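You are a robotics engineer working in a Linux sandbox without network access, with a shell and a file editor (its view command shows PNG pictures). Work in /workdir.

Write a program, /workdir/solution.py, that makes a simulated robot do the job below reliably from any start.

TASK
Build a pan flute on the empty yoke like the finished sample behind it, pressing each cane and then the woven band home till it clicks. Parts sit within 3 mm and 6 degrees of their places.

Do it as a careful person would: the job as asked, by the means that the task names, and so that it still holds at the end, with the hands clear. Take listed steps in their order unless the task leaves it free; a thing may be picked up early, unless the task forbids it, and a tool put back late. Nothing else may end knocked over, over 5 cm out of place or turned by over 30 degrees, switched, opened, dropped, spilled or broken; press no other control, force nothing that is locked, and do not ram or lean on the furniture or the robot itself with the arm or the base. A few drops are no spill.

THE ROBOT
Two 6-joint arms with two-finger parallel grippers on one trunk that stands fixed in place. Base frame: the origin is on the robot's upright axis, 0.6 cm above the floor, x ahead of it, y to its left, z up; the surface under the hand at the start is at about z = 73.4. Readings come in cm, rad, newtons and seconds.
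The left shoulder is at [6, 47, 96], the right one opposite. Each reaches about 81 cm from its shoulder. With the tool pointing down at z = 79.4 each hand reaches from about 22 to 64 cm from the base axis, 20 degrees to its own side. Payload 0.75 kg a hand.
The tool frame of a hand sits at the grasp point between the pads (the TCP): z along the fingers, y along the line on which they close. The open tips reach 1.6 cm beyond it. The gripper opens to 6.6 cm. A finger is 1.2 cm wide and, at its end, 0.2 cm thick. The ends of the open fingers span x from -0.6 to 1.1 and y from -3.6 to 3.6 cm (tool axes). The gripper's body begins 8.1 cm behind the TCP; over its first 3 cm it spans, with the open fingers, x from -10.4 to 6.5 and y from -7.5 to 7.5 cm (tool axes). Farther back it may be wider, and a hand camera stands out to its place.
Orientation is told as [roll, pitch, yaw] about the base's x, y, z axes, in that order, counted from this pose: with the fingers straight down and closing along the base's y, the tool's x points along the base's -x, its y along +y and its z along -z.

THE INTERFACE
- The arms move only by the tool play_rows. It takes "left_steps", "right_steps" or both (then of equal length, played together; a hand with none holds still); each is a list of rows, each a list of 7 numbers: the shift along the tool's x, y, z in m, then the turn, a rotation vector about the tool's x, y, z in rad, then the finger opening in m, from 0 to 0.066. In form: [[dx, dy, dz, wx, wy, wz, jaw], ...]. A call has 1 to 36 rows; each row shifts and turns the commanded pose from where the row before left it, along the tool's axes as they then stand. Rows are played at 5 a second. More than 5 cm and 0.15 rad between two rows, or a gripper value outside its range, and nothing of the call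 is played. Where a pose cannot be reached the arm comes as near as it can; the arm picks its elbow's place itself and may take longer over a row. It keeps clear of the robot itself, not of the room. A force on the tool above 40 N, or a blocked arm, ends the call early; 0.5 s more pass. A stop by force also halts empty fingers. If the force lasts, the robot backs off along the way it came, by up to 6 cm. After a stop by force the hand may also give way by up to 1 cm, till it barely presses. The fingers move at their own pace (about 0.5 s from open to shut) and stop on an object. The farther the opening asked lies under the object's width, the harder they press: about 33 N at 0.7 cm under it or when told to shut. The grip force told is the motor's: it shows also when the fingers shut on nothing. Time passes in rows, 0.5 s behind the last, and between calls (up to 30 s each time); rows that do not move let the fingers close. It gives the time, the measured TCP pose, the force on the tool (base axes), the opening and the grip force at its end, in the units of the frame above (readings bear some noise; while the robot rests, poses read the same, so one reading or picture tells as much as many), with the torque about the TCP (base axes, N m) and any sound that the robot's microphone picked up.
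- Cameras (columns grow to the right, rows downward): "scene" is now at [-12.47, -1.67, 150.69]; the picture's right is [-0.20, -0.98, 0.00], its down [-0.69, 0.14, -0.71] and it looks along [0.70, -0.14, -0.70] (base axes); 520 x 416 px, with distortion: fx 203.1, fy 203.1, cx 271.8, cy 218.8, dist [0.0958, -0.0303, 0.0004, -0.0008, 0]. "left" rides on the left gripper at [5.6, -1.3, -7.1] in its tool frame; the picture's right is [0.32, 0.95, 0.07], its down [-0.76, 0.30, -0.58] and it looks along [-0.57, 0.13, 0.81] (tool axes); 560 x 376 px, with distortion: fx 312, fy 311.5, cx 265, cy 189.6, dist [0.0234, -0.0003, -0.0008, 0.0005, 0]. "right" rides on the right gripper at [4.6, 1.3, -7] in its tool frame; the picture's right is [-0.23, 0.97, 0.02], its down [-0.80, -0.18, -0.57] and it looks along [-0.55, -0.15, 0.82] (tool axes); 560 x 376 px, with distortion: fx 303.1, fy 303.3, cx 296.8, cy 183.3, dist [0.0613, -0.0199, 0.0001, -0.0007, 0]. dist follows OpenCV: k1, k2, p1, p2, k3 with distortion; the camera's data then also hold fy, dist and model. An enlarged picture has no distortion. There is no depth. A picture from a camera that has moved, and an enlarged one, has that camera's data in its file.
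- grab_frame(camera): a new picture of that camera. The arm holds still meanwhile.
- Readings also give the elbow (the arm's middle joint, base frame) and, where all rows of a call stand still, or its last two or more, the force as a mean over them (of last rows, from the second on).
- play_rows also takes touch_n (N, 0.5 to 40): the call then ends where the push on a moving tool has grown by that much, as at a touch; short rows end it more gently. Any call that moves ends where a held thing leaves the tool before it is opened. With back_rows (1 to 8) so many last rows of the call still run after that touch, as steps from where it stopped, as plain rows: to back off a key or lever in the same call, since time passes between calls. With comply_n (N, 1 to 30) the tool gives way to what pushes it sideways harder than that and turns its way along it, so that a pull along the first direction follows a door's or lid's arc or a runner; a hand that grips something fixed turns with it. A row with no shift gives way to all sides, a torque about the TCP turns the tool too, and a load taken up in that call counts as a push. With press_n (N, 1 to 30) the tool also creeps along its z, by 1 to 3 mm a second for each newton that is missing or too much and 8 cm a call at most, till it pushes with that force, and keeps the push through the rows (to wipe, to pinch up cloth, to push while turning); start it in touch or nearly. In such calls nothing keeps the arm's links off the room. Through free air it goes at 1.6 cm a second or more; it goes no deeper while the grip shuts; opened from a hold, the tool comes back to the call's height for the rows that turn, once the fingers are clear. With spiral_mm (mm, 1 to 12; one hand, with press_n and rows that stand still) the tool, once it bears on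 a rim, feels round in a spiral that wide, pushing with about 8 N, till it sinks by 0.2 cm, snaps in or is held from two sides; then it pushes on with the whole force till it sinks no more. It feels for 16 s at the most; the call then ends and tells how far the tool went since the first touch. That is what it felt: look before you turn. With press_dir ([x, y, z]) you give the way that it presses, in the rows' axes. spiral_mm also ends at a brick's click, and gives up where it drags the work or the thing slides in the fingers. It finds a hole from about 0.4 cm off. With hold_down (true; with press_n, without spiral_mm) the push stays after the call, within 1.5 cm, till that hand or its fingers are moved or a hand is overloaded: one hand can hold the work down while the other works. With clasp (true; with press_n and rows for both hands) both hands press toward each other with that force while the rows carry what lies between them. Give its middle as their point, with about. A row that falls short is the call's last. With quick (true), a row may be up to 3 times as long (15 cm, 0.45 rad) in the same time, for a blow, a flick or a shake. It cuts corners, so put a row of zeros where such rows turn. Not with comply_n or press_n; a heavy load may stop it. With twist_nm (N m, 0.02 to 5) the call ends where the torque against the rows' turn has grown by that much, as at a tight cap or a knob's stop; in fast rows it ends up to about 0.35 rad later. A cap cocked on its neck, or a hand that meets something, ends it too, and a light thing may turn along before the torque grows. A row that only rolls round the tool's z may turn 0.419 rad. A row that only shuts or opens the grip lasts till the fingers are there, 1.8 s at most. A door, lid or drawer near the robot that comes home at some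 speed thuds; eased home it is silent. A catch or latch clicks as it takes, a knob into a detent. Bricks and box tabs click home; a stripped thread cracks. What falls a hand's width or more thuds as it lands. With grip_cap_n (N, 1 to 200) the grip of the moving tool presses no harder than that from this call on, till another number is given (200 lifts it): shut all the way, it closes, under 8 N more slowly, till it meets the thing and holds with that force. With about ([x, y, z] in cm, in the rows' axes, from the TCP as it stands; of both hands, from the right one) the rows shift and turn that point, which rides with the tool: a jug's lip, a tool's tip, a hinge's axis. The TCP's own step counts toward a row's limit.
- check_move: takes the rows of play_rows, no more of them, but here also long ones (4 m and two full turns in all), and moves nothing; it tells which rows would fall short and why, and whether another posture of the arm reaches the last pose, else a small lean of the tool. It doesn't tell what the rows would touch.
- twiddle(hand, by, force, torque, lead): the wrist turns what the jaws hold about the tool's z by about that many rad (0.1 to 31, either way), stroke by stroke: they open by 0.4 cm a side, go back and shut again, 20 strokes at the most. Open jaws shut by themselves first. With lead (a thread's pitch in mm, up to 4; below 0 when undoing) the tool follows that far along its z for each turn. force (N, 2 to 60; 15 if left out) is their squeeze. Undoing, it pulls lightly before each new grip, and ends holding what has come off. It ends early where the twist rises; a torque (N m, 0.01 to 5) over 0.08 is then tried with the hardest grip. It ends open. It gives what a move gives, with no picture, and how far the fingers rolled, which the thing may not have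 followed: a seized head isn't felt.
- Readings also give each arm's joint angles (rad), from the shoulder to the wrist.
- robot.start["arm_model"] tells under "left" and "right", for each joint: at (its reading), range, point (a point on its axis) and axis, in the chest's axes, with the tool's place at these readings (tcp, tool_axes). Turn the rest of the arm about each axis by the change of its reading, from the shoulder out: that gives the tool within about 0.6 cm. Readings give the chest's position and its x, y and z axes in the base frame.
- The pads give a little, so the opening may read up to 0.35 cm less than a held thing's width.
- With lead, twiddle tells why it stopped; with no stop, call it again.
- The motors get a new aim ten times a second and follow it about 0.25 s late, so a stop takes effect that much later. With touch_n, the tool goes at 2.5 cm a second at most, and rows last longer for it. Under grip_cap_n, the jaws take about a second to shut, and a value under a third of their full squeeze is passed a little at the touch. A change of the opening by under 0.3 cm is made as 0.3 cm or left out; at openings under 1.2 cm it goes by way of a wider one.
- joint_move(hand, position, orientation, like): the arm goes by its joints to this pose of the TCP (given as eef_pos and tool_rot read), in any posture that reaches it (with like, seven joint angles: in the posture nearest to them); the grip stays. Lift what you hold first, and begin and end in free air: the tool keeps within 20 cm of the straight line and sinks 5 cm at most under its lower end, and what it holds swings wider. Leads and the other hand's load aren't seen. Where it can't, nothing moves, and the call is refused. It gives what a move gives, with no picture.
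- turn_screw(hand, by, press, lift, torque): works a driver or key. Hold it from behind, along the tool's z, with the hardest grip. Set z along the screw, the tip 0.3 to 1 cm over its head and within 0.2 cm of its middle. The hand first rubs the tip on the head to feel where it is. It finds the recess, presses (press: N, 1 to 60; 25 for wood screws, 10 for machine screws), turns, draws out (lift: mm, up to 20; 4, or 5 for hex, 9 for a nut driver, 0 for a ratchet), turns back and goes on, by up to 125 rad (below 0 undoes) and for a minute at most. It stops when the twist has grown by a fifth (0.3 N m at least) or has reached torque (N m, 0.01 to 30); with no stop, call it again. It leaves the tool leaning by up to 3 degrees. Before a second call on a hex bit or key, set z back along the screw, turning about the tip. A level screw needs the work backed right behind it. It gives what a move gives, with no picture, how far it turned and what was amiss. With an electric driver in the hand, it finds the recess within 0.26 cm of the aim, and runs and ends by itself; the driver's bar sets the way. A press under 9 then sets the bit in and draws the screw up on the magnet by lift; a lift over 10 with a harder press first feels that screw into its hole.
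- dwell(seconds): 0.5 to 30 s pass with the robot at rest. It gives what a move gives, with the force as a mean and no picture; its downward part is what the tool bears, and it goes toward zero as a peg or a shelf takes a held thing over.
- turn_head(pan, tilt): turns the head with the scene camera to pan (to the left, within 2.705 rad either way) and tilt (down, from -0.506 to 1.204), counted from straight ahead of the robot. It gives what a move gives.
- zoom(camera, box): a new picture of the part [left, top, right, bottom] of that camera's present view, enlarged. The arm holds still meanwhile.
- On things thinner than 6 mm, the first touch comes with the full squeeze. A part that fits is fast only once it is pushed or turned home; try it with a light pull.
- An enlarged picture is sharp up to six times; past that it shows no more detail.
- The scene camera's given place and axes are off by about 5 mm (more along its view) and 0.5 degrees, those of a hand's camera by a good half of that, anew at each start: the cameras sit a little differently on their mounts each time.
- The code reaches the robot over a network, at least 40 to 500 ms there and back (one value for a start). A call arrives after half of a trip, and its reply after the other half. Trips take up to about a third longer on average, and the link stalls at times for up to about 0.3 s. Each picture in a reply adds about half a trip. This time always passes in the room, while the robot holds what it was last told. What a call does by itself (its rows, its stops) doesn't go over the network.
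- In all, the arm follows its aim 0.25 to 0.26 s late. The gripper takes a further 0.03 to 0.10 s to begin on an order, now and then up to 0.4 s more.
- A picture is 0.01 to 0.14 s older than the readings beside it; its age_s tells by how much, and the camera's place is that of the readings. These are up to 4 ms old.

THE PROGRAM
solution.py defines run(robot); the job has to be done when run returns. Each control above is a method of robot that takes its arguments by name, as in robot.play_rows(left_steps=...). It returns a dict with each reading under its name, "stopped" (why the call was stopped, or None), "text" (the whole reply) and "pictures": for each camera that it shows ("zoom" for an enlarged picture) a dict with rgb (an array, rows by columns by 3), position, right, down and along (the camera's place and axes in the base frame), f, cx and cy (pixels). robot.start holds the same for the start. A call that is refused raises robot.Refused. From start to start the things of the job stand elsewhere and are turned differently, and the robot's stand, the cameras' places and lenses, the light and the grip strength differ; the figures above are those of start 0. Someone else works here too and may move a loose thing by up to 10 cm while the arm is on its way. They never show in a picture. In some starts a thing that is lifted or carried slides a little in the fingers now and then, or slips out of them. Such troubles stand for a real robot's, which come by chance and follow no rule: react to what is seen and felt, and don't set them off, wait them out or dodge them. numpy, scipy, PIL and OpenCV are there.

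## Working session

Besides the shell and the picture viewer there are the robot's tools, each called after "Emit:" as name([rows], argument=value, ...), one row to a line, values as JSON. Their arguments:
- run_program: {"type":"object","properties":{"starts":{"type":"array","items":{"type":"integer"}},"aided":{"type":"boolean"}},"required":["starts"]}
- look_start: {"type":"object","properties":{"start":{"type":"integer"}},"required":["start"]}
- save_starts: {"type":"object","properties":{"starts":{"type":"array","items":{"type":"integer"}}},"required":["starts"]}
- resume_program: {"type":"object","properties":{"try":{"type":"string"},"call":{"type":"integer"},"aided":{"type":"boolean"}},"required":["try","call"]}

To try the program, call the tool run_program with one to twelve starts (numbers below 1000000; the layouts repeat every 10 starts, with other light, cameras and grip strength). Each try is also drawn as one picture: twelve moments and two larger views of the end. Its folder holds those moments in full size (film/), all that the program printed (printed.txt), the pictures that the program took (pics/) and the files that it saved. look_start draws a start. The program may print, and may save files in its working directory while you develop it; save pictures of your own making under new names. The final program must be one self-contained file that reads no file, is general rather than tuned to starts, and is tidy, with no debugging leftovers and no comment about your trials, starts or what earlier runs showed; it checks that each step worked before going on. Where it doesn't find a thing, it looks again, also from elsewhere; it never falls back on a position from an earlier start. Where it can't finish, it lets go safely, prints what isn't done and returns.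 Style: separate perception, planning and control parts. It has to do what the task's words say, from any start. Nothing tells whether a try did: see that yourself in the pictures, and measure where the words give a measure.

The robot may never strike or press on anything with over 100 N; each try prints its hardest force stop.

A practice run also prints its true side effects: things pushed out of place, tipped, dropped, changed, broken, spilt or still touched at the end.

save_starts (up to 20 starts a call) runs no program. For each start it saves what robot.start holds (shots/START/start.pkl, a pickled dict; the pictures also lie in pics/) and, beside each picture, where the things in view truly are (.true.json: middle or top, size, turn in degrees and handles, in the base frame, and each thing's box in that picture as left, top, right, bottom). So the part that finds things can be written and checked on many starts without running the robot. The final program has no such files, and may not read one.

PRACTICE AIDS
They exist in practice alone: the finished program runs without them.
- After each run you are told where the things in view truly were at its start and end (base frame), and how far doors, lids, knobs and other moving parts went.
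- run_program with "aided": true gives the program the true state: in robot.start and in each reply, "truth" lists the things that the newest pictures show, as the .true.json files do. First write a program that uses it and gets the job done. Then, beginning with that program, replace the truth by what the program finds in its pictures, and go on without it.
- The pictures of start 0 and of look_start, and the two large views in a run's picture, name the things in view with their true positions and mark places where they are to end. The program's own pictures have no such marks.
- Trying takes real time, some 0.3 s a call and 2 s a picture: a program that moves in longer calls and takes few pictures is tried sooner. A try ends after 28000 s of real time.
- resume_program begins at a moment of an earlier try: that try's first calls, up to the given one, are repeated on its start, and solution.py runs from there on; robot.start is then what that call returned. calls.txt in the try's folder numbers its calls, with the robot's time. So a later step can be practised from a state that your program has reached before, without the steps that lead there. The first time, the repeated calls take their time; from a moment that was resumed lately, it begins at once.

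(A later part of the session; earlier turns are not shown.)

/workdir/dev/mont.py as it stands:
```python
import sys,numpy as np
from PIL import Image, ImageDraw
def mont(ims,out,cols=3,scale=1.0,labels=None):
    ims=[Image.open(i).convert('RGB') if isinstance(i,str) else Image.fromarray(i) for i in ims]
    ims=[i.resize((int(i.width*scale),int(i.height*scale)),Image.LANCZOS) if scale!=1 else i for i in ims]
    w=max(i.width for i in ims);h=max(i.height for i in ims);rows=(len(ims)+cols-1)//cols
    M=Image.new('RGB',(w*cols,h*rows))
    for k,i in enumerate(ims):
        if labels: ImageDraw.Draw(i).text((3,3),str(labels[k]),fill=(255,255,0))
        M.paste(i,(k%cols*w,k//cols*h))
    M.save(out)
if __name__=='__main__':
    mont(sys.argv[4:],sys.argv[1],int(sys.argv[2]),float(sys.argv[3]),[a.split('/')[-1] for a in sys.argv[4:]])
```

```bash
cd /workdir && cat src/40_kin.py src/50_plan.py
```

```text
# ======================================================================================
# Planning: the arms' kinematics
# ======================================================================================

JOINTS = [0, 1, 3, 4, 5, 6]  # the third of the seven readings is a fixed joint
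TOOL_DOWN = np.diag([-1.0, 1.0, -1.0])


def turn_onto(axis, a, b):
    """The angle about the axis that takes a toward b."""
    return np.arctan2(axis @ np.cross(a, b), a @ b - (a @ axis) * (b @ axis))


class Linkage:
    """One arm: waist, shoulder, elbow and a wrist whose three axes meet in a point.

    flaws: the errors of the six joints' zeros, then the shift and the turn of the arm's foot.
    """

    def __init__(self, model, chest):
        self.flaws, self.foot = np.zeros(12), np.eye(4)
        self.flaw_spread = np.diag(np.repeat((0.012, 0.04, 0.8, 0.006), 3) ** 2)
        self.limits = np.array(model["range"])[JOINTS]
        self.points = carry(chest, np.array(model["point"])[JOINTS])
        self.axes = unit(np.array(model["axis"])[JOINTS]) @ chest[:3, :3].T
        self.tool = chest @ pose(model["tcp"], spin(spin_of(np.transpose(model["tool_axes"]))))
        self.tool, self.points, self.axes = self.links(-np.array(model["at"])[JOINTS])
        self.shoulder = self.points[1]

    def links(self, q):
        """The tool's pose, and a point on each joint's axis and its direction."""
        motion, points, axes = self.foot, [], []
        for point, axis, turn in zip(self.points, self.axes, spin(self.axes * (q + self.flaws[:6])[:, None])):
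            points.append(carry(motion, point))
            axes.append(motion[:3, :3] @ axis)
            motion = motion @ turn_about(point, turn)
        return motion @ self.tool, np.array(points), np.array(axes)

    def forward(self, q):
        return self.links(q)[0]

    def jacobian(self, q):
        tool, points, axes = self.links(q)
        return np.vstack([np.cross(axes, tool[:3, 3] - points).T, axes.T])

    def posture(self, tool):
        """The joint angles for this pose with the elbow up and the wrist bent forward, or None."""
        axes, upper, fore = self.axes, self.points[2] - self.shoulder, self.points[4] - self.points[2]
        motion = inverse(self.foot) @ tool @ inverse(self.tool)
        wrist = carry(motion, self.points[4]) - self.shoulder
        lengths = np.linalg.norm([upper, fore], axis=1)
        cosine = (wrist @ wrist - lengths @ lengths) / (2 * lengths.prod())
        if abs(cosine) >= 1:
            return None
        waist = turn_onto(axes[0], X, wrist)
        elbow = turn_onto(axes[2], fore, upper) + np.arccos(cosine)
        lift = turn_onto(axes[1], upper + spin(axes[2] * elbow) @ fore, spin(-axes[0] * waist) @ wrist)
        first, second, third = spin(axes[:3] * [[waist], [lift], [elbow]])
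        rest = (first @ second @ third).T @ motion[:3, :3]
        roll = turn_onto(axes[3], np.cross(axes[4], self.tool[:3, 2]), rest @ self.tool[:3, 2])
        rest = spin(-axes[3] * roll) @ rest
        bend = turn_onto(axes[4], axes[5], rest @ axes[5])
        twist = turn_onto(axes[5], axes[4], spin(-axes[4] * bend) @ rest @ axes[4])
        q = np.array([waist, lift, elbow, roll, bend, twist]) - self.flaws[:6]
        if self.leeway(q) <= 0:
            return None
        return q + np.linalg.solve(self.jacobian(q), offset(self.forward(q), tool))

    def leeway(self, q):
        """How far the posture is from a joint's stop, a straight elbow or a straight wrist."""
        return min((q - self.limits[:, 0]).min(), (self.limits[:, 1] - q).min(),
                   q[2] - 0.38, q[4] - 0.15)

    def _flaw_rates(self, q):
        lever = np.eye(6)
        lever[:3, 3:] = skew(self.shoulder - self.forward(q)[:3, 3])
        return np.hstack([self.jacobian(q), lever])

    def doubt(self, q):
        """How far the tool may be from where this model puts it."""
        doubt, rates = Doubt(self.forward(q)[:3, 3], 0.18, 0.4 * DEG), self._flaw_rates(q)
        doubt.spread += rates @ self.flaw_spread @ rates.T
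        return doubt

    def learn(self, q, tool):
        """A Kalman update of the flaws by where the tool was seen in this posture."""
        rates = self._flaw_rates(q)
        gain = self.flaw_spread @ rates.T @ np.linalg.inv(self.doubt(q).spread)
        self.flaws += gain @ offset(self.forward(q), tool)
        self.flaw_spread -= gain @ rates @ self.flaw_spread
        self.foot = pose(self.flaws[6:9]) @ turn_about(self.shoulder, spin(self.flaws[9:]))


# ======================================================================================
# Planning: grips, viewpoints and routes
# ======================================================================================

STAND_OFF, AMPLE = 5.0, 4.0
GRIP_ROOM, RELEASE_ROOM = 2.0, 0.7


def hold_at(point, lean, heading=0.0, pinch=PINCH):
    """A hand that pinches the point with level jaws, leaning back from upright, its camera below."""
    return pose(point, spin(heading * Z) @ spin(-lean * Y) @ TOOL_DOWN) @ pose(-pinch)


class Planner:
    """Chooses poses by a rating that is 1 with ample room and 0 at a touch or a joint's stop."""

    def __init__(self, bench, arms, head):
        self.bench, self.arms, self.head = bench, arms, head

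    def clearance(self, arm, q, jaw, things, load=None, table=True):
        """The least gap from the arm in this posture to the table and the things."""
        tool, joints, _ = arm.linkage.links(q)
        hand = Body(arm.shape(jaw), tool @ arm.error)
        balls = [(carry(hand.frame, hand.shape.points), 0.04 * np.linalg.norm(hand.shape.points - TIP, axis=1)),
                 (np.linspace(joints[2], joints[4], 9), 4.5)]
        if load:
            balls.append(load.at(hand.frame @ arm.held).spine())
        points = np.vstack([centres for centres, _ in balls])
        radii = np.concatenate([np.broadcast_to(radius, len(centres)) for centres, radius in balls])
        gap = (points[:, 2] - radii).min() - self.bench.table if table else AMPLE
        for body in things:
            size = np.linalg.norm(body.shape.high - body.shape.low) / 2
            near = np.linalg.norm(points - body.middle, axis=1) < size + radii + min(gap, AMPLE)
            if near.any():
                spine, radius = body.spine()
                gap = min(gap, (body.distance(points[near]) - radii[near]).min())
                if radius < 1.2:
                    gap = min(gap, hand.distance(spine).min() - radius + 0.2)
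        return min(gap, AMPLE)

    def rate(self, arm, hands, jaw, but=(), floor=0.0):
        """The worst rating of these poses of the hand; it gives up once that is under the floor."""
        postures, rating = [], 1.0
        for hand in hands:
            postures.append(arm.posture(hand))
            rating = -1.0 if postures[-1] is None else min(rating, arm.linkage.leeway(postures[-1]) / 0.35)
            if rating <= floor:
                return rating
        for q in postures:
            rating = min(rating, self.clearance(arm, q, jaw, self.bench.things(but)) / 0.8)
            if rating <= floor:
                break
        return rating

    def turns(self, part, frame):
        """The poses of a part that cannot be told from this one."""
        if part is self.bench.band:
            return [frame]
        if abs(frame[2, 2]) < 0.7:
            across = unit(np.cross(Z, frame[:3, 2]))
            return [pose(frame[:3, 3], np.column_stack([np.cross(across, frame[:3, 2]), across, frame[:3, 2]]))]
        axes = align(Z, frame[:3, 2]) @ self.bench.yoke.frame[:3, :3]
        return [pose(frame[:3, 3], axes @ spin(turn * DEG * Z)) for turn in range(-20, 201, 10)]

    def holds(self, part):
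        """Poses of a hand on the part, in the part's frame, the most favoured first."""
        if part is self.bench.band:
            return [hold_at((side * x, 0, 1.15), lean * DEG, (side > 0) * np.pi, PINCH + 0.25 * Z)
                    for x in (3.0, 5.0, 7.0, 8.5, 0.0) for lean in (35, 42, 25, 47, 5) for side in SIDES]
        length = part.shape.high[2]
        heights = sorted({min(height, length - 1.2) for height in (7.8, 10.5)})
        return [hold_at(height * Z, lean * DEG) for height in heights for lean in (60, 70, 50)]

    def taking(self, arm, part, frame, hold):
        """The best pose of the hand to take the part there by this hold, with its rating."""
        best = 0.0, None
        for turned in self.turns(part, frame):
            hand = turned @ hold
            hands = [pose(0.45 * Z) @ hand, hand @ pose(-STAND_OFF * Z), pose(5 * Z) @ hand]
            rating = self.rate(arm, hands, girth(part) + GRIP_ROOM, [part], best[0])
            if rating > best[0]:
                rating *= 1 - 0.03 * np.abs(arm.posture(hands[0])[3])
                best = max(best, (rating, hand), key=lambda option: option[0])
        return best

    def placing(self, arm, part, frame, hold):
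        """The best turn of the part to bring it down there by this hold, with its rating."""
        best = 0.0, None
        threaded = part is self.bench.band and frame[2, 3] > self.bench.table + YOKE_TOP
        spine = part.at(frame).spine()[0]
        for turned in self.turns(part, frame):
            hand = turned @ hold
            hands = [pose(rise * Z) @ hand for rise in ((0, 6, 14) if threaded else (0.45, 6))]
            rating = self.rate(arm, hands + [hand @ pose(-3 * Z)], girth(part) + RELEASE_ROOM, [part], best[0])
            if rating > best[0]:
                rating *= 1 - 0.5 * Body(arm.shape(girth(part)), hand).hides(spine, self.head).mean()
                best = max(best, (rating, turned), key=lambda option: option[0])
        return best

    def transfer(self, arm, part, source, goal, enough=0.6):
        """The hand's pose to take the part at the source so that it can go to the goal, rated."""
        best = 0.0, None
        for hold in self.holds(part):
            rating, hand = self.taking(arm, part, source, hold)
            if rating > best[0]:
                rating = min(rating, self.placing(arm, part, goal, hold)[0])
                best = max(best, (rating, hand), key=lambda option: option[0])
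            if best[0] > enough:
                break
        return best

    def free_spots(self, part):
        """Poses for the part on the bare table before the yoke, where both arms may reach it."""
        stand = self.bench.stand.frame
        turns = (0, 30, -30, 60, -60, 90, -90) if part is self.bench.band else (0,)
        for turn, ahead, aside in itertools.product(turns, (-14, -19), (0, 8, -8, 16, -16)):
            place = carry(stand, ahead * Y) * (1, 0.4, 1) + aside * Y
            spot = part.at(pose(place, stand[:3, :3] @ spin(turn * DEG * Z)))
            if min(body.distance(spot.spine()[0]).min() for body in self.bench.things([part])) > 5:
                yield spot.frame

    def relay(self, builder, part):
        """An arm, its pose to take the part, and a spot where the builder can take it in turn."""
        best = 0.0, None
        for spot in self.free_spots(part):
            onward = self.transfer(builder, part, spot, self.bench.seat(part))[0]
            for arm in self.arms if onward > best[0] else ():
                rating, hand = self.transfer(arm, part, part.frame, spot)
                best = max(best, (min(rating, onward), (arm, hand, spot)), key=lambda option: option[0])
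                if rating > 0.5 and onward > 0.2:
                    return best
        return best

    def outlooks(self, arm):
        """Unlike postures, well above the bench, in which the hand's camera sees the fixtures."""
        stand = self.bench.stand
        for lean, heading, aside in ((10, 10, 20), (20, 60, 10), (50, 75, 10), (45, 5, 15),
                                     (30, 30, 25), (55, 40, 5), (5, 40, 27), (40, 90, 20)):
            target = carry(stand.frame, (-arm.side * aside, 0, 9))
            camera = hold_at(target, lean * DEG, -arm.side * heading * DEG) @ arm.camera
            for away in range(22, 45, 4):
                q = arm.posture(pose(target - away * camera[:3, 2], camera[:3, :3]) @ inverse(arm.camera))
                if q is not None and arm.linkage.leeway(q) > 0.15 \
                        and self.clearance(arm, q, OPEN, self.bench.things()) >= AMPLE:
                    yield q
                    break

    def viewpoint(self, arm, point):
        """A posture in which the hand's camera sees the point on the yoke from low and aside."""
        best, yoke = (0.0, None), self.bench.yoke
        marks = np.vstack([yoke.spine()[0] + height * Z for height in (0, 7, 14)])
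        for aside, away, rise in itertools.product((36, 44, 28), (27, 32, 23), (20, 28)):
            along = yoke.frame[:3, :3] @ spin(-arm.side * aside * DEG * Z) @ spin(-rise * DEG * X) @ Y
            right = unit(np.cross(Z, along))
            camera = pose(point - away * along, np.column_stack([right, np.cross(along, right), along]))
            hand = camera @ inverse(arm.camera)
            q = arm.posture(hand)
            if q is not None:
                rating = min(1.0, arm.linkage.leeway(q) / 0.2, self.clearance(arm, q, OPEN, self.bench.things()) / 3)
                rating /= 1 + 3 * Body(arm.shape(OPEN), hand).hides(marks, self.head).mean()
                best = max(best, (rating, q), key=lambda option: round(option[0], 1))
        if best[1] is None:
            raise Trouble("no place to watch the yoke from")
        return best[1]

    def route(self, arm, goal):
        """Postures that lead to the goal clear of everything, or None."""
        things = self.bench.things([arm.load])
        things += [body for other in self.arms if other is not arm for body in other.bodies()]

        def gap(q):
            return self.clearance(arm, q, arm.width, things, arm.load)

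        ends = [(arm.linkage.forward(q)[:3, 3], gap(q)) for q in (arm.q, goal)]

        def clear(q):
            place = arm.linkage.forward(q)[:3, 3]
            need = min(2.5, *(room - 0.5 + 0.2 * np.linalg.norm(place - end) for end, room in ends))
            return (q > arm.linkage.limits[:, 0]).all() and gap(q) > need

        lifts = [np.array([0, -up - back, 2 * back, 0, 0, 0]) for up in (0, 0.12, 0.25, 0.45) for back in (0, 0.2)]
        for first, last in sorted(itertools.product(lifts, lifts), key=lambda pair: np.abs(pair).sum()):
            path = [arm.q + first, goal + last, goal]
            if ends[1][1] > 0 and all(map(clear, arm.paced(path, 3.0))):
                return path
        return None
```

```bash
cd /workdir && cat src/60_arm.py src/70_job.py; cat dev/dbg.py dev/t_all.py
```

```text
# ======================================================================================
# Control: one arm
# ======================================================================================

class Arm:
    """Drives one soft arm along joint paths and keeps count of its commanded posture, the aim.

    error: the hand's true pose in the frame of the tool as read; held: the load's pose in the hand;
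    drag: to which side friction holds each joint back, from -1 to 1.
    """

    STIFFNESS = np.array([60, 240, 230, 75, 80, 15]) * 100.0  # N cm / rad

    def __init__(self, robot, name):
        start = robot.start
        self.robot, self.name, self.side = robot, name, 1 if name == "left" else -1
        chest = pose(start["chest position"], np.transpose(start["chest axes"]))
        self.nominal, self.linkage = (Linkage(start["arm_model"][name], chest) for _ in range(2))
        self.rest = self.linkage.posture(pose(self.linkage.shoulder + (30, 0, 8), TOOL_DOWN))
        self.jaw, self.load, self.held, self.clicks, self.error = OPEN, None, None, 0, np.eye(4)
        self.read(start)
        self.aim, self.drag = self.q + self.sag(self.q), np.zeros(6)
        turn = Rotation.from_euler("xyz", start[name + "_tool_rot"]).as_matrix()
        self.camera = inverse(pose(start[name + "_eef_pos"], turn @ TOOL_DOWN)) @ View(start["pictures"][name]).frame

    @property
    def hand(self):
        return self.linkage.forward(self.q) @ self.error

    def seen_at(self, hand):
        self.error = inverse(self.linkage.forward(self.q)) @ hand

    def posture(self, hand):
        return self.linkage.posture(hand @ inverse(self.error))

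    def shape(self, jaw):
        return hand_shape(round(jaw, 1), tuple(carry(self.camera, -1.1 * Z).round(1)))

    def bodies(self):
        joints = self.linkage.links(self.q)[1]
        return [Body(self.shape(self.width), self.hand),
                Body(FOREARM, pose(joints[2], align(Z, joints[4] - joints[2])))]

    def read(self, reply):
        self.q = np.array(reply[self.name + "_joint angles"])[JOINTS]
        self.width = reply[self.name + "_grip_width"]
        self.force = np.array(reply[self.name + "_force"])
        self.clicks += len(re.findall("heard:.*(snap|click)", reply["text"]))
        self.reply = reply
        if self.load:
            self.load.frame = self.hand @ self.held

    def sag(self, q):
        """How far the aim has to lie beyond a posture to bear the arm's weight."""
        tool, points, _ = self.linkage.links(q)
        out = unit((points[4] - points[1]) * (1, 1, 0))
        elbow, hand = (points[2] - points[1]) @ out, (0.8 * points[4] + 0.2 * tool[:3, 3] - points[2]) @ out
        return np.array([0, -0.00055 * elbow - 0.00035 * hand, -0.00038 * hand, 0, 0, 0])

    def lag(self, q):
        """How far friction keeps each moving joint behind the aim."""
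        return np.array([0.0048, 0.001, 0.003, 0.0025, 0.002, 0.004]) + 0.58 * np.abs(self.sag(q))

    def play(self, aims):
        """Sends the aim through these postures, one to a row."""
        rows = []
        for a, b in itertools.pairwise([self.aim, *aims]):
            between = np.linspace(a, b, int(self.span(a, b) / 4.4) + 2)
            for before, after in itertools.pairwise(map(self.nominal.forward, between)):
                step = inverse(before) @ after
                rows.append(np.r_[step[:3, 3] / 100, spin_of(step[:3, :3]), self.jaw / 100].tolist())
        self.aim = aims[-1]
        for first in range(0, len(rows), 36):
            reply = self.robot.play_rows(**{self.name + "_steps": rows[first:first + 36]})
            self.read(reply)
            if reply["stopped"]:
                self.aim, self.drag = self.q + self.sag(self.q), np.zeros(6)
                raise Trouble(f"the {self.name} arm stopped: {reply['stopped']}")

    def span(self, a, b):
        """The length of the way between two postures, with turns counted as travel."""
        rates = np.array([self.linkage.jacobian(q) @ (b - a) for q in (a, (a + b) / 2, b)])
        return max(np.linalg.norm(rates[:, :3], axis=1).max(), 30 * np.linalg.norm(rates[:, 3:], axis=1).max(),
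                   20 * np.abs(b - a).max(), 1e-6)

    def paced(self, postures, pace):
        """The path from here through these postures, cut into steps that ease in and out."""
        corners = np.array([self.q, *postures])
        marks = np.cumsum([0.0] + [self.span(a, b) for a, b in itertools.pairwise(corners)])
        count = int(np.ceil(marks[-1] / pace)) + 2
        speeds = np.minimum(np.minimum(np.arange(count), np.arange(count)[::-1]) + 1, 3)
        stops = np.cumsum(speeds) / speeds.sum() * marks[-1]
        return list(np.column_stack([np.interp(stops, marks, joint) for joint in corners.T]))

    def steps(self, postures):
        """Goes through these postures, leading each joint by its sag and its friction."""
        bias, aims = self.aim - self.q - self.sag(self.q) - self.lag(self.q) * self.drag, []
        for before, q in itertools.pairwise([self.q, *postures]):
            self.drag = np.clip(self.drag + (q - before) / 0.001, -1, 1)
            aims.append(q + self.sag(q) + self.lag(q) * self.drag + bias)
        self.play(aims)

    def follow(self, postures, pace=3.5):
        self.steps(self.paced(postures, pace))

    def line_to(self, hand):
        """Postures along the straight way of the hand to this pose."""
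        step = inverse(self.hand) @ hand
        shares = np.linspace(0, 1, int(np.linalg.norm(step[:3, 3]) / 1.2) + 2)[1:]
        postures = [self.posture(self.hand @ pose(share * step[:3, 3], spin(share * spin_of(step[:3, :3]))))
                    for share in shares]
        if postures[-1] is None:
            raise Trouble(f"the {self.name} arm cannot reach there")
        return [q for q in postures if q is not None]

    def slide(self, hand, pace=1.2):
        self.follow(self.line_to(hand), pace)

    def land(self, hand, way):
        """Comes to a pose nearby with a short run-up along the way, so that friction acts alike each time."""
        goal = self.line_to(hand)[-1]
        rates = np.linalg.solve(self.linkage.jacobian(goal), np.r_[way, 0, 0, 0])
        behind = goal - 0.3 * rates - np.sign(rates) * (0.3 * self.lag(goal) + 0.003)
        self.steps(self.paced([behind], 1.2) + list(np.linspace(behind, goal, 4)))

    def press(self, point, most):
        """Pushes straight down on the point, harder and harder, till it clicks or the hand slips."""
        lead = self.linkage.jacobian(self.q).T @ np.r_[-Z, np.cross(Z, point - self.hand[:3, 3])] / self.STIFFNESS
        relaxed, clicks, top = self.aim, self.clicks, self.hand[2, 3]
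        for force in np.arange(6.0, most, 4.0):
            self.play(np.linspace(self.aim, relaxed + force * lead, 4)[1:])
            if self.clicks > clicks or top - self.hand[2, 3] > 0.8:
                break
        self.play([self.aim + 3 * lead] * 3 + list(np.linspace(self.aim, relaxed, 3)))

    def reset_aim(self):
        """Sets the aim anew by the robot's own joint move, which takes an absolute pose."""
        aim = self.q + self.sag(self.q)
        tool = self.nominal.forward(aim)
        angles = Rotation.from_matrix(tool[:3, :3] @ TOOL_DOWN).as_euler("xyz")
        self.read(self.robot.joint_move(hand=self.name, position=tool[:3, 3].tolist(),
                                        orientation=angles.tolist(), like=np.insert(aim, 2, 0).tolist()))
        self.aim, self.drag = aim, np.zeros(6)

    def grip(self, jaw):
        self.jaw = min(jaw, OPEN)
        self.play([self.aim] * 2)


# ======================================================================================
# Control: the job
# ======================================================================================

def raised(frame, height):
    return pose(height * Z) @ frame


class Job:
    """The arm nearer the yoke builds. The other passes it the far parts and lends its camera."""

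    def __init__(self, robot):
        self.bench, self.arms = Bench(), [Arm(robot, name) for name in ("left", "right")]
        self.eyes = Eyes(robot, self.bench, self.arms)
        self.planner = Planner(self.bench, self.arms, self.eyes.whole["scene"].eye)
        self.builder = self.helper = self.post = None

    def survey(self):
        for arm in self.arms:
            arm.follow([arm.q - (0, 0.1, 0, 0, 0, 0), arm.rest])
            arm.reset_aim()
            self.eyes.mount_camera(arm)
        self.eyes.find_fixtures()
        self.eyes.find_racked(self.bench.canes)
        self.eyes.find_band()
        for arm in self.arms:
            self.calibrate(arm)
        self.builder, self.helper = sorted(
            self.arms, key=lambda arm: np.linalg.norm(arm.linkage.shoulder - self.bench.yoke.middle))

    def calibrate(self, arm):
        """Learns the errors of the arm's readings from four views of the fixtures."""
        views = 0
        for q in self.planner.outlooks(arm):
            self.travel(arm, q)
            if self.eyes.find_hand(arm, tries=25000 // (1 + views))[1]:
                arm.linkage.learn(arm.q, arm.hand)
                arm.error, views = np.eye(4), views + 1
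            if views == 4:
                break
        if views < 2:
            raise Trouble(f"the {arm.name} camera does not make out the fixtures")
        self.travel(arm, arm.rest)

    def travel(self, arm, goal, onward=()):
        """Takes the arm to a posture. The other arm goes to rest if it is in the way of that or of the onward poses."""
        postures = [goal, *map(arm.posture, onward)]
        if any(q is None for q in postures):
            raise Trouble(f"the {arm.name} arm cannot reach there")
        other = self.arms[arm is self.arms[0]]
        room = min(self.planner.clearance(arm, q, arm.width, other.bodies(), arm.load, table=False) for q in postures)
        route = self.planner.route(arm, goal) if room > 2.5 else None
        if route is None and np.abs(other.q - other.rest).max() > 0.1:
            self.travel(other, other.rest)
            route = self.planner.route(arm, goal)
        if route is None:
            raise Trouble(f"no clear way for the {arm.name} arm")
        arm.follow(route)

    def pick(self, arm, part, hand):
        hold = inverse(part.frame) @ hand
        arm.jaw, arm.error = girth(part) + GRIP_ROOM, np.eye(4)
        self.travel(arm, arm.posture(hand @ pose(-STAND_OFF * Z)), [hand, raised(hand, 4.5)])
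        self.eyes.sight(arm, part)
        arm.slide(part.frame @ hold)
        for _ in range(3):
            if np.linalg.norm((part.frame @ hold - arm.hand)[:3, 3]) < 0.17:
                break
            arm.slide(part.frame @ hold)
        arm.grip(0.0)
        if not -0.5 < arm.width - girth(part) < 0.25:
            raise Trouble(f"the grip missed the {part.name}")
        arm.load, arm.held = part, inverse(arm.hand) @ part.frame
        arm.slide(raised(arm.hand, 4.5))
        arm.error = np.eye(4)

    def placing(self, arm, frame):
        turned = self.planner.placing(arm, arm.load, frame, inverse(arm.held))[1]
        if turned is None:
            raise Trouble(f"the {arm.load.name} cannot be placed by this grip")
        return turned

    def release(self, arm):
        part, arm.load = arm.load, None
        arm.grip(girth(part) + RELEASE_ROOM)
        arm.slide(arm.hand @ pose(-4 * Z))

    def put(self, arm, spot):
        """Stands the load on the table."""
        spot = self.placing(arm, spot)
        self.travel(arm, arm.posture(raised(spot, 2.5) @ inverse(arm.held)))
        self.eyes.watch(arm)
        self.touch_down(arm, spot @ inverse(arm.held))
        arm.jaw = girth(arm.load) + GRIP_ROOM
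        self.release(arm)

    def touch_down(self, arm, hand):
        """Lowers the hand through this pose in short steps, till it falls behind them."""
        for height in np.arange(0.6, -1.6, -0.3):
            arm.slide(raised(hand, height))
            if height < 0.5 and arm.hand[2, 3] - hand[2, 3] - height > 0.22:
                return
        raise Trouble("nothing was felt under the hand")

    def post_helper(self):
        """Brings the helper's camera to where it watches the yoke."""
        if self.post is None or np.abs(self.helper.q - self.post).max() > 0.01:
            self.helper.jaw, self.helper.error = OPEN, np.eye(4)
            self.travel(self.helper, self.planner.viewpoint(self.helper, self.bench.yoke.middle + 6 * Z))
            self.eyes.find_hand(self.helper)
            self.post = self.helper.q

    def enter(self, cane, seat):
        """Dips the leaning cane's rim into its hole, draws it against the wall and rights it there."""
        arm, axes = self.builder, self.bench.yoke.frame[:3, :3]
        mouth, low = raised(seat, COLLAR_LOW), axes @ unit(np.array([-0.5 * arm.side, -1, 0]))

        def leaning(lean, shift, height):
            tilt = turn_about(mouth[:3, 3], spin(np.cross(Z, low) * lean * DEG))
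            return pose(shift * low + height * Z) @ tilt @ mouth

        arm.slide(leaning(9, -0.1, 1.6) @ inverse(arm.held))
        for _ in range(4):
            arm.slide(leaning(9, -0.15, 0.7) @ inverse(arm.held), 0.5)
            self.eyes.watch(arm, self.helper)
            if np.linalg.norm((cane.frame - leaning(9, -0.15, 0))[:2, 3]) < 0.17:
                break
        path = [arm.posture(leaning(*stage) @ inverse(arm.held))
                for stage in ((9, -0.15, -0.25), (9, 0.3, -0.4), (4, 0.2, -0.65), (0, 0, -0.9))]
        arm.follow(path[:2], 0.2)
        arm.follow(path[2:], 0.8)
        self.eyes.watch(arm, self.helper)
        return (inverse(mouth) @ cane.frame)[2, 3] < -0.3

    def insert(self, cane):
        arm = self.builder
        seat, back = self.placing(arm, self.bench.seat(cane)), -arm.side * self.bench.yoke.frame[:3, 0]
        above = pose(1.2 * back + (COLLAR_LOW + 3.2) * Z) @ seat
        self.travel(arm, arm.posture(above @ inverse(arm.held)))
        self.post_helper()
        for _ in range(4):
            self.eyes.watch(arm, self.helper)
            if self.enter(cane, seat):
                break
            arm.slide(above @ inverse(arm.held))
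        else:
            raise Trouble(f"the {cane.name} does not go into its hole")
        for _ in range(2):
            arm.slide(seat @ inverse(arm.held), 0.5)
        arm.press(seat[:3, 3], 20)
        self.release(arm)

    def thread(self, band):
        """Lowers the band over the canes, setting it straight by sight at each stage."""
        arm = self.builder
        seat, top = self.placing(arm, self.bench.seat(band)), YOKE_TOP - COLLAR_LOW + CANE_LENGTHS[0] - BAND_SEAT
        self.travel(arm, arm.posture(raised(seat, top + 2.5) @ inverse(arm.held)))
        self.post_helper()
        self.eyes.watch(arm, self.helper)
        for _ in range(4):
            arm.slide(raised(seat, top + 0.6) @ inverse(arm.held), 0.5)
            self.eyes.watch(arm, self.helper)
            if np.linalg.norm(carry(band.frame - seat, HOLES[0] * X)[:2]) < 0.12:
                break
        for height in (top - 1.2, top - 2.8, top - 4.9, top - 7.2, 2.0, 0.0):
            arm.slide(raised(seat, height) @ inverse(arm.held), 0.3)
            self.eyes.watch(arm, self.helper)
            if band.frame[2, 3] - seat[2, 3] > height + 0.9:
                raise Trouble("the band is caught")
        arm.press(arm.hand[:3, 3], 20)
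        self.release(arm)

    def fetch(self, part):
        """Gets the part into the builder's hand, by way of the table if need be."""
        for _ in range(3):
            rating, hand = self.planner.transfer(self.builder, part, part.frame, self.bench.seat(part))
            better, relay = self.planner.relay(self.builder, part) if rating < 0.35 else (0, None)
            if hand is not None and better < rating + 0.1:
                return self.pick(self.builder, part, hand)
            if relay is None:
                break
            arm, hand, spot = relay
            self.pick(arm, part, hand)
            self.put(arm, spot)
        raise Trouble(f"no way was found to take the {part.name}")

    def mount(self, part):
        if part is self.bench.band:
            self.travel(self.helper, self.helper.rest)
            self.eyes.find_band()
        self.fetch(part)
        (self.thread if part is self.bench.band else self.insert)(part)
        self.eyes.inspect(part, self.helper)
        self.bench.seated.append(part)


# ---- development instrumentation ----
import pickle,time,traceback
np.set_printoptions(precision=2,suppress=True,linewidth=220)
QUIET=True
LOGF=open('dbg.txt','w'); NCALL=[0]
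def log(*a): print(f'[{NCALL[0]}]',*a,file=LOGF); LOGF.flush()
def extra(r): return ' | '.join(l for l in r['text'].split('\n') if l and not l.startswith(('left','right','chest','head','clock')))
class Rec:
    def __init__(s,robot): s._r=robot; s.start=robot.start; s.Refused=robot.Refused; s.clock=0
    def __getattr__(s,n):
        f=getattr(s._r,n)
        def g(**k):
            r=f(**k); NCALL[0]+=1; s.last=r
            if 'clock' in r: s.clock=r['clock']
            if n in('play_rows','joint_move','dwell') and extra(r): log('   TEXT',extra(r)[:260])
            return r
        return g
def _draw(fit,k):
    v=fit.views[k]; S=2; im=cv2.resize(np.clip(v.rgb,0,255).astype('u1'),None,fx=S,fy=S,interpolation=cv2.INTER_CUBIC)
    P,T=fit._visible(v,fit.step)
    if len(P)>1:
        px,n,_=fit._linearise(v,P,T,fit.step); o,c=v.edges_near(px,n,1.5)
        for p,oo,cc in zip(px,o,c):
            q=np.rint(((p+.5)*S-.5)*8).astype(int); cv2.circle(im,(int(q[0]),int(q[1])),7,(0,255,0) if cc>0 and abs(oo)<1 else (255,0,255),-1,cv2.LINE_AA,3)
    return im[:,:,::-1]
_F=Fit.__init__; NFIT=[0]
def _init(s,*a,**k):
    import sys
    _F(s,*a,**k); who=sys._getframe(1).f_code.co_name
    if who in('<listcomp>','find_racked','find_fixtures','<genexpr>'): return
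    NFIT[0]+=1
    if not QUIET or min(s.support)<0.55: log('    fit',NFIT[0],who,s.bodies[0].name,len(s.bodies),'sup',np.array(s.support),s.counts,'step',s.step[:3],s.step[3:]/DEG)
    if s.bodies[0].name or who!='watch' or len(s.bodies)==1:
        for k in range(len(s.views)): cv2.imwrite(f'f{NFIT[0]:04d}_{k}.jpg',_draw(s,k),[cv2.IMWRITE_JPEG_QUALITY,80])
Fit.__init__=_init
def wrap(cls,name,after=None):
    f=getattr(cls,name)
    def g(s,*a,**k):
        if after is None: log('>',name,*[getattr(x,'name','') for x in a],'t=%.0f'%JOB[0].eyes.robot.clock if JOB else '')
        r=f(s,*a,**k)
        if after: after(s,r,*a,**k)
        return r
    setattr(cls,name,g)
JOB=[]
for _n,_f in list(vars(Job).items()):
    if callable(_f) and not _n.startswith('_') and not isinstance(_f,staticmethod) and _n not in('placing',): wrap(Job,_n)
def _mv(tag):
    def f(s,r,hand,*a,**k): QUIET or log('  ',tag,s.name,'to',hand[:3,3],'miss mm',10*(s.hand-hand)[:3,3],'deg',spin_of(s.hand[:3,:3]@hand[:3,:3].T)/DEG,'F',s.force.round(0),'w',s.width)
    return f
wrap(Arm,'slide',_mv('slide')); wrap(Arm,'land',_mv('land'))
wrap(Arm,'grip',lambda s,r,j:log('   grip',s.name,round(j,2),'->',s.width,s.reply[s.name+'_gripper_force']))
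def _w(s,r,arm,watcher=None,*a,**k):
    m=inverse(s.bench.seat(arm.load))@arm.load.frame
    log('   WATCH mm',10*m[:3,3],'tilt',m[:2,2]/DEG,'yaw %.1f'%(np.arctan2(m[1,0],m[0,0])/DEG),'pinch',carry(inverse(arm.held),PINCH).round(1),'f',NFIT[0])
wrap(Eyes,'watch',_w)
def _t(s,r,arm,part,src,goal,*a,**k):
    if r[1] is None: log('   transfer',arm.name,part.name,'none'); return
    z=r[1][:3,2]; log('   transfer',arm.name,part.name,'%.2f'%r[0],'at',carry(inverse(src)@r[1],PINCH),'lean %.0f az %.0f'%(np.arccos(-z[2])/DEG,np.arctan2(z[1],z[0])/DEG),'q',arm.posture(r[1]))
wrap(Planner,'transfer',_t)
def snapshot(job,name):
    r=job.eyes.robot
    for o in (job.eyes,*job.arms): o.robot=None
    class P(pickle.Pickler):
        def persistent_id(s,o):
            for k,v in SHARED().items():
                if o is v: return k
    P(open(f'snap_{NCALL[0]:03d}_{name}.pkl','wb')).dump(job)
    for o in (job.eyes,*job.arms): o.robot=r
    log('SNAP',name)
@functools.cache
def SHARED():
    d={k:v for k,v in globals().items() if isinstance(v,(type,Shape))}; d.update({f'cane{i}':c for i,c in enumerate(CANES)}); return d
def restore(robot,data,n):
    import io
    class U(pickle.Unpickler):
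        def persistent_load(s,k): return SHARED()[k]
    job=U(io.BytesIO(data)).load(); NCALL[0]=n
    for o in (job.eyes,*job.arms): o.robot=robot
    JOB[:]=[job]; return job
def resume(robot,pattern):
    import glob,os
    f=glob.glob(pattern.replace('S',os.getcwd().split('start')[-1].split('_')[0]))[0]
    return restore(robot,open(f,'rb').read(),int(f.split('snap_')[1][:3]))
wrap(Eyes,'inspect',lambda s,m,p,w:log('   INSPECT',p.name,10*m[:3,3],'tilt',m[:2,2]/DEG,'f',NFIT[0]))
_P=Arm.press
def _press(s,*a,**k):
    h=s.hand; n=NCALL[0]; r=_P(s,*a,**k); log('   PRESS calls',NCALL[0]-n,'moved',10*(s.hand-h)[:3,3]); return r
Arm.press=_press
def run(robot):
    robot=Rec(robot); job=Job(robot); JOB.append(job)
    try:
        job.survey(); b=job.bench
        for part in b.canes[::-job.builder.side]+[b.band]:
            snapshot(job,part.name.split()[0]); job.mount(part)
        snapshot(job,'end')
    except Exception: log(traceback.format_exc()[-700:]); print(traceback.format_exc()[-100:])
    log('cpu',time.process_time())
```

```bash
cd /workdir && ls runs | tail -20; ls runs/014_start25 | head -30; cat dev/off.py dev/tools.py; grep -v TEXT runs/014_start25/dbg.txt | tail -80
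```

```text
008_start25
008_start7
008_start8
008_start9
009_start0
009_start25
009_start7
010_start0
010_start25
011_start0
011_start25
011_start8
011_start9
012_start0
012_start25
013_start25
014_start0
014_start25
014_start7
014_start9
calls.txt
dbg.txt
f0001_0.jpg
f0002_0.jpg
f0003_0.jpg
f0004_0.jpg
f0005_0.jpg
f0006_0.jpg
f0007_0.jpg
f0008_0.jpg
f0009_0.jpg
f0010_0.jpg
f0011_0.jpg
f0012_0.jpg
f0013_0.jpg
f0014_0.jpg
f0015_0.jpg
f0016_0.jpg
f0017_0.jpg
f0018_0.jpg
f0019_0.jpg
f0019_1.jpg
f0020_0.jpg
f0021_0.jpg
f0022_0.jpg
f0022_1.jpg
f0023_0.jpg
f0024_0.jpg
f0025_0.jpg
f0025_1.jpg
import os
os.makedirs('/tmp/off',exist_ok=True); os.chdir('/tmp/off')
exec(open('/workdir/dev/tools.py').read())
exec(open('/workdir/dev/dbg.py').read())
def log(*a): print(*a)
class Fake: clock=0
def load(pattern):
    f=sorted(glob.glob('/workdir/runs/'+pattern))[-1]; return restore(Fake(),open(f,'rb').read(),0)
import sys,json,glob,pickle,time
sys.path.insert(0,'/workdir/dev')
for _f in sorted(glob.glob('/workdir/src/*.py')): exec(compile(open(_f).read(),_f,'exec'))
from mont import mont
np.set_printoptions(precision=3,suppress=True,linewidth=200)
def loadpic(f):
    p={k:(np.array(v) if isinstance(v,list) else v) for k,v in json.load(open(f[:-3]+'json')).items()};p['rgb']=np.ascontiguousarray(cv2.imread(f)[:,:,::-1]);return p
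def draw(fit,k=0,S=2,im=None,step=None):
    v=fit.views[k]; step=fit.step if step is None else step
    if im is None: im=cv2.resize(np.clip(v.rgb,0,255).astype('u1'),None,fx=S,fy=S,interpolation=cv2.INTER_CUBIC)
    P,T=fit._visible(v,step)
    if len(P)<2: return im
    px,n,_=fit._linearise(v,P,T,step); o,c=v.edges_near(px,n,1.5)
    for p,oo,cc in zip(px,o,c):
        q=np.rint(((p+.5)*S-.5)*8).astype(int); cv2.circle(im,(int(q[0]),int(q[1])),int(4*S),(0,255,0) if cc>0 and abs(oo)<1 else (255,0,255),-1,cv2.LINE_AA,3)
    return im
def yawpose(p,deg): return pose(p,spin(Z*deg*DEG))
def back(v,px,z):
    d=v.frame[:3,:3]@np.r_[(np.array(px)-v.centre)/v.focal,1]; return v.eye+d*(z-v.eye[2])/d[2]
def rpose(r,h): return pose(r[h+'_eef_pos'],Rotation.from_euler('xyz',r[h+'_tool_rot']).as_matrix()@TOOL_DOWN)
def rq(r,h): return np.array(r[h+'_joint angles'])[JOINTS]
def linkage(s,h): return Linkage(s['arm_model'][h],pose(s['chest position'],np.transpose(s['chest axes'])))
[125]    transfer right teal cane none
[125]    transfer left teal cane 0.63 at [-0.   0.   9.8] lean 60 az -80 q [ 0.81  0.97  1.08  1.48  0.48 -1.61]
[125]    transfer left teal cane none
[125]    transfer right teal cane 0.94 at [ 0.  -0.   7.8] lean 60 az 60 q [ 0.34  0.84  1.44  1.65  0.6  -2.12]
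[125] > pick right teal cane  t=281
[125] > travel right   t=281
[130]    grip right 0.0 -> 1.4 33.3
[131] > put right  t=298
[131] > travel right  t=298
[133]    WATCH mm [ 201.7  -135.3    19.14] tilt [-1.07 -1.61] yaw 140.5 pinch [0.  0.2 7.9] f 52
[133] > touch_down right  t=302
[136] > release right t=308
[137]    grip right 2.28 -> 2.3 0.1
[138]    transfer left teal cane 0.63 at [ 0.  -0.   9.8] lean 60 az -80 q [ 0.81  0.96  1.1   1.48  0.48 -1.62]
[138] > pick left teal cane  t=311
[138] > travel left   t=311
[138] > travel right  t=311
[144]    grip left 0.0 -> 1.4 32.9
[145] > insert teal cane t=330
[145] > travel left  t=330
[146] > post_helper t=334
[146] > travel right  t=334
[150]    WATCH mm [-8.63 -2.05 68.61] tilt [-0.48 -0.74] yaw 139.5 pinch [ 0.4 -0.   9.8] f 58
[150] > enter teal cane  t=339
[154]    WATCH mm [ 0.51  3.94 44.02] tilt [-3.75 -8.91] yaw 140.1 pinch [ 0.5 -0.1  9.9] f 61
[157]    WATCH mm [-0.21  1.18 42.53] tilt [-4.15 -7.94] yaw 140.1 pinch [ 0.5 -0.1  9.9] f 64
[161]    WATCH mm [ 0.68 -0.31 23.37] tilt [-0.15  0.09] yaw 140.0 pinch [ 0.5 -0.1 10. ] f 67
[166]    PRESS calls 3 moved [-1.09 -0.06 -0.78]
[166] > release left t=370
[167]    grip left 2.28 -> 2.3 0.0
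[170]    INSPECT teal cane [-0.28  0.35  0.72] tilt [0.18 0.02] f 70
[170] SNAP green
[170] > mount green cane t=374
[170] > fetch green cane t=374
[170]    transfer left green cane 0.72 at [-0.   0.  10.5] lean 60 az -70 q [-0.34  0.85  1.29  1.23  1.26 -2.03]
[170] > pick left green cane  t=374
[170] > travel left   t=374
[175]    grip left 0.0 -> 1.48 33.1
[176] > insert green cane t=391
[176] > travel left  t=391
[177] > post_helper t=397
[179]    WATCH mm [-8.91 -3.09 68.86] tilt [-1.85  0.71] yaw 80.0 pinch [ 0.2  0.1 10.5] f 75
[179] > enter green cane  t=397
[183]    WATCH mm [-2.06  1.5  41.75] tilt [-3.82 -7.9 ] yaw 80.3 pinch [ 0.2  0.1 10.4] f 78
[186]    WATCH mm [ 1.3   4.77 46.7 ] tilt [-4.28 -8.83] yaw 80.0 pinch [ 0.2  0.2 10.4] f 81
[189]    WATCH mm [ 1.46 -0.42 42.54] tilt [-4.03 -7.83] yaw 80.1 pinch [ 0.3  0.2 10.4] f 84
[192]    WATCH mm [ 0.73  1.36 42.85] tilt [-3.78 -7.88] yaw 80.2 pinch [ 0.3  0.1 10.4] f 87
[196]    WATCH mm [ 0.3   0.29 26.46] tilt [ 0.59 -0.19] yaw 79.6 pinch [ 0.2  0.1 10.5] f 90
[200]    PRESS calls 2 moved [-0.11 -0.09 -2.07]
[200] > release left t=433
[201]    grip left 2.36 -> 2.38 0.1
[204]    INSPECT green cane [0.08 0.13 1.32] tilt [0.11 0.22] f 93
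[204] SNAP yellow
[204] > mount yellow cane t=437
[204] > fetch yellow cane t=437
[204]    transfer left yellow cane 0.68 at [-0.   0.  10.5] lean 50 az -90 q [-0.11  0.93  1.03  0.98  1.38 -1.87]
[204] > pick left yellow cane  t=437
[204] > travel left   t=437
[206]     fit 95 sight yellow cane 1 sup [0.] [0] step [0. 0. 0.] [0. 0. 0.]
[206]                                       ~~~~~~~~~^^^^^^
  File "solution.py", line 1391, in g
    r=f(s,*a,**k)
  File "solution.py", line 1346, in mount
    self.fetch(part)
    ~~~~~~~~~~^^^^^^
  File "solution.py", line 1391, in g
    r=f(s,*a,**k)
  File "solution.py", line 1334, in fetch
    return self.pick(self.builder, part, hand)
           ~~~~~~~~~^^^^^^^^^^^^^^^^^^^^^^^^^^
  File "solution.py", line 1391, in g
    r=f(s,*a,**k)
  File "solution.py", line 1219, in pick
    self.eyes.sight(arm, part)
    ~~~~~~~~~~~~~~~^^^^^^^^^^^
  File "solution.py", line 688, in sight
    raise Trouble(f"the {part.name} is not where it was")
<run_path>.Trouble: the yellow cane is not where it was

[206] cpu 38.547730933
```

View /workdir/start0/pics/000_scene.png

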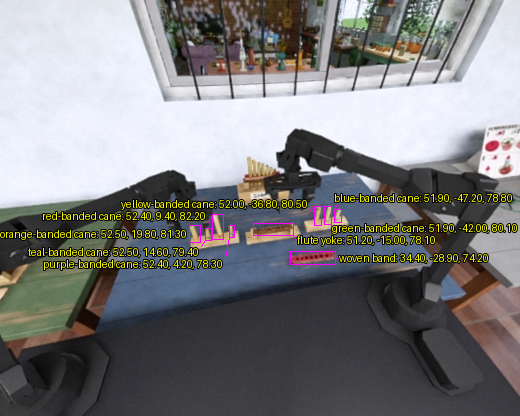

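```bash
cd /workdir && ls runs/014_start25 | grep -v '^f0' ; ls runs/014_start25/film; ls runs/014_start25/pics | tail -5; ls
```

```text
calls.txt
dbg.txt
film
film.png
pics
printed.txt
snap_035_purple.pkl
snap_082_blue.pkl
snap_125_teal.pkl
snap_170_green.pkl
snap_204_yellow.pkl
solution.py
00_0s.png
01_22s.png
02_47s.png
03_77s.png
04_96s.png
05_125s.png
06_153s.png
07_192s.png
08_235s.png
09_298s.png
10_358s.png
11_445s.png
241_zoom.png
242_zoom.json
242_zoom.png
244_left.json
244_left.png
dev
pics
runs
shots
solution.py
src
start0
```

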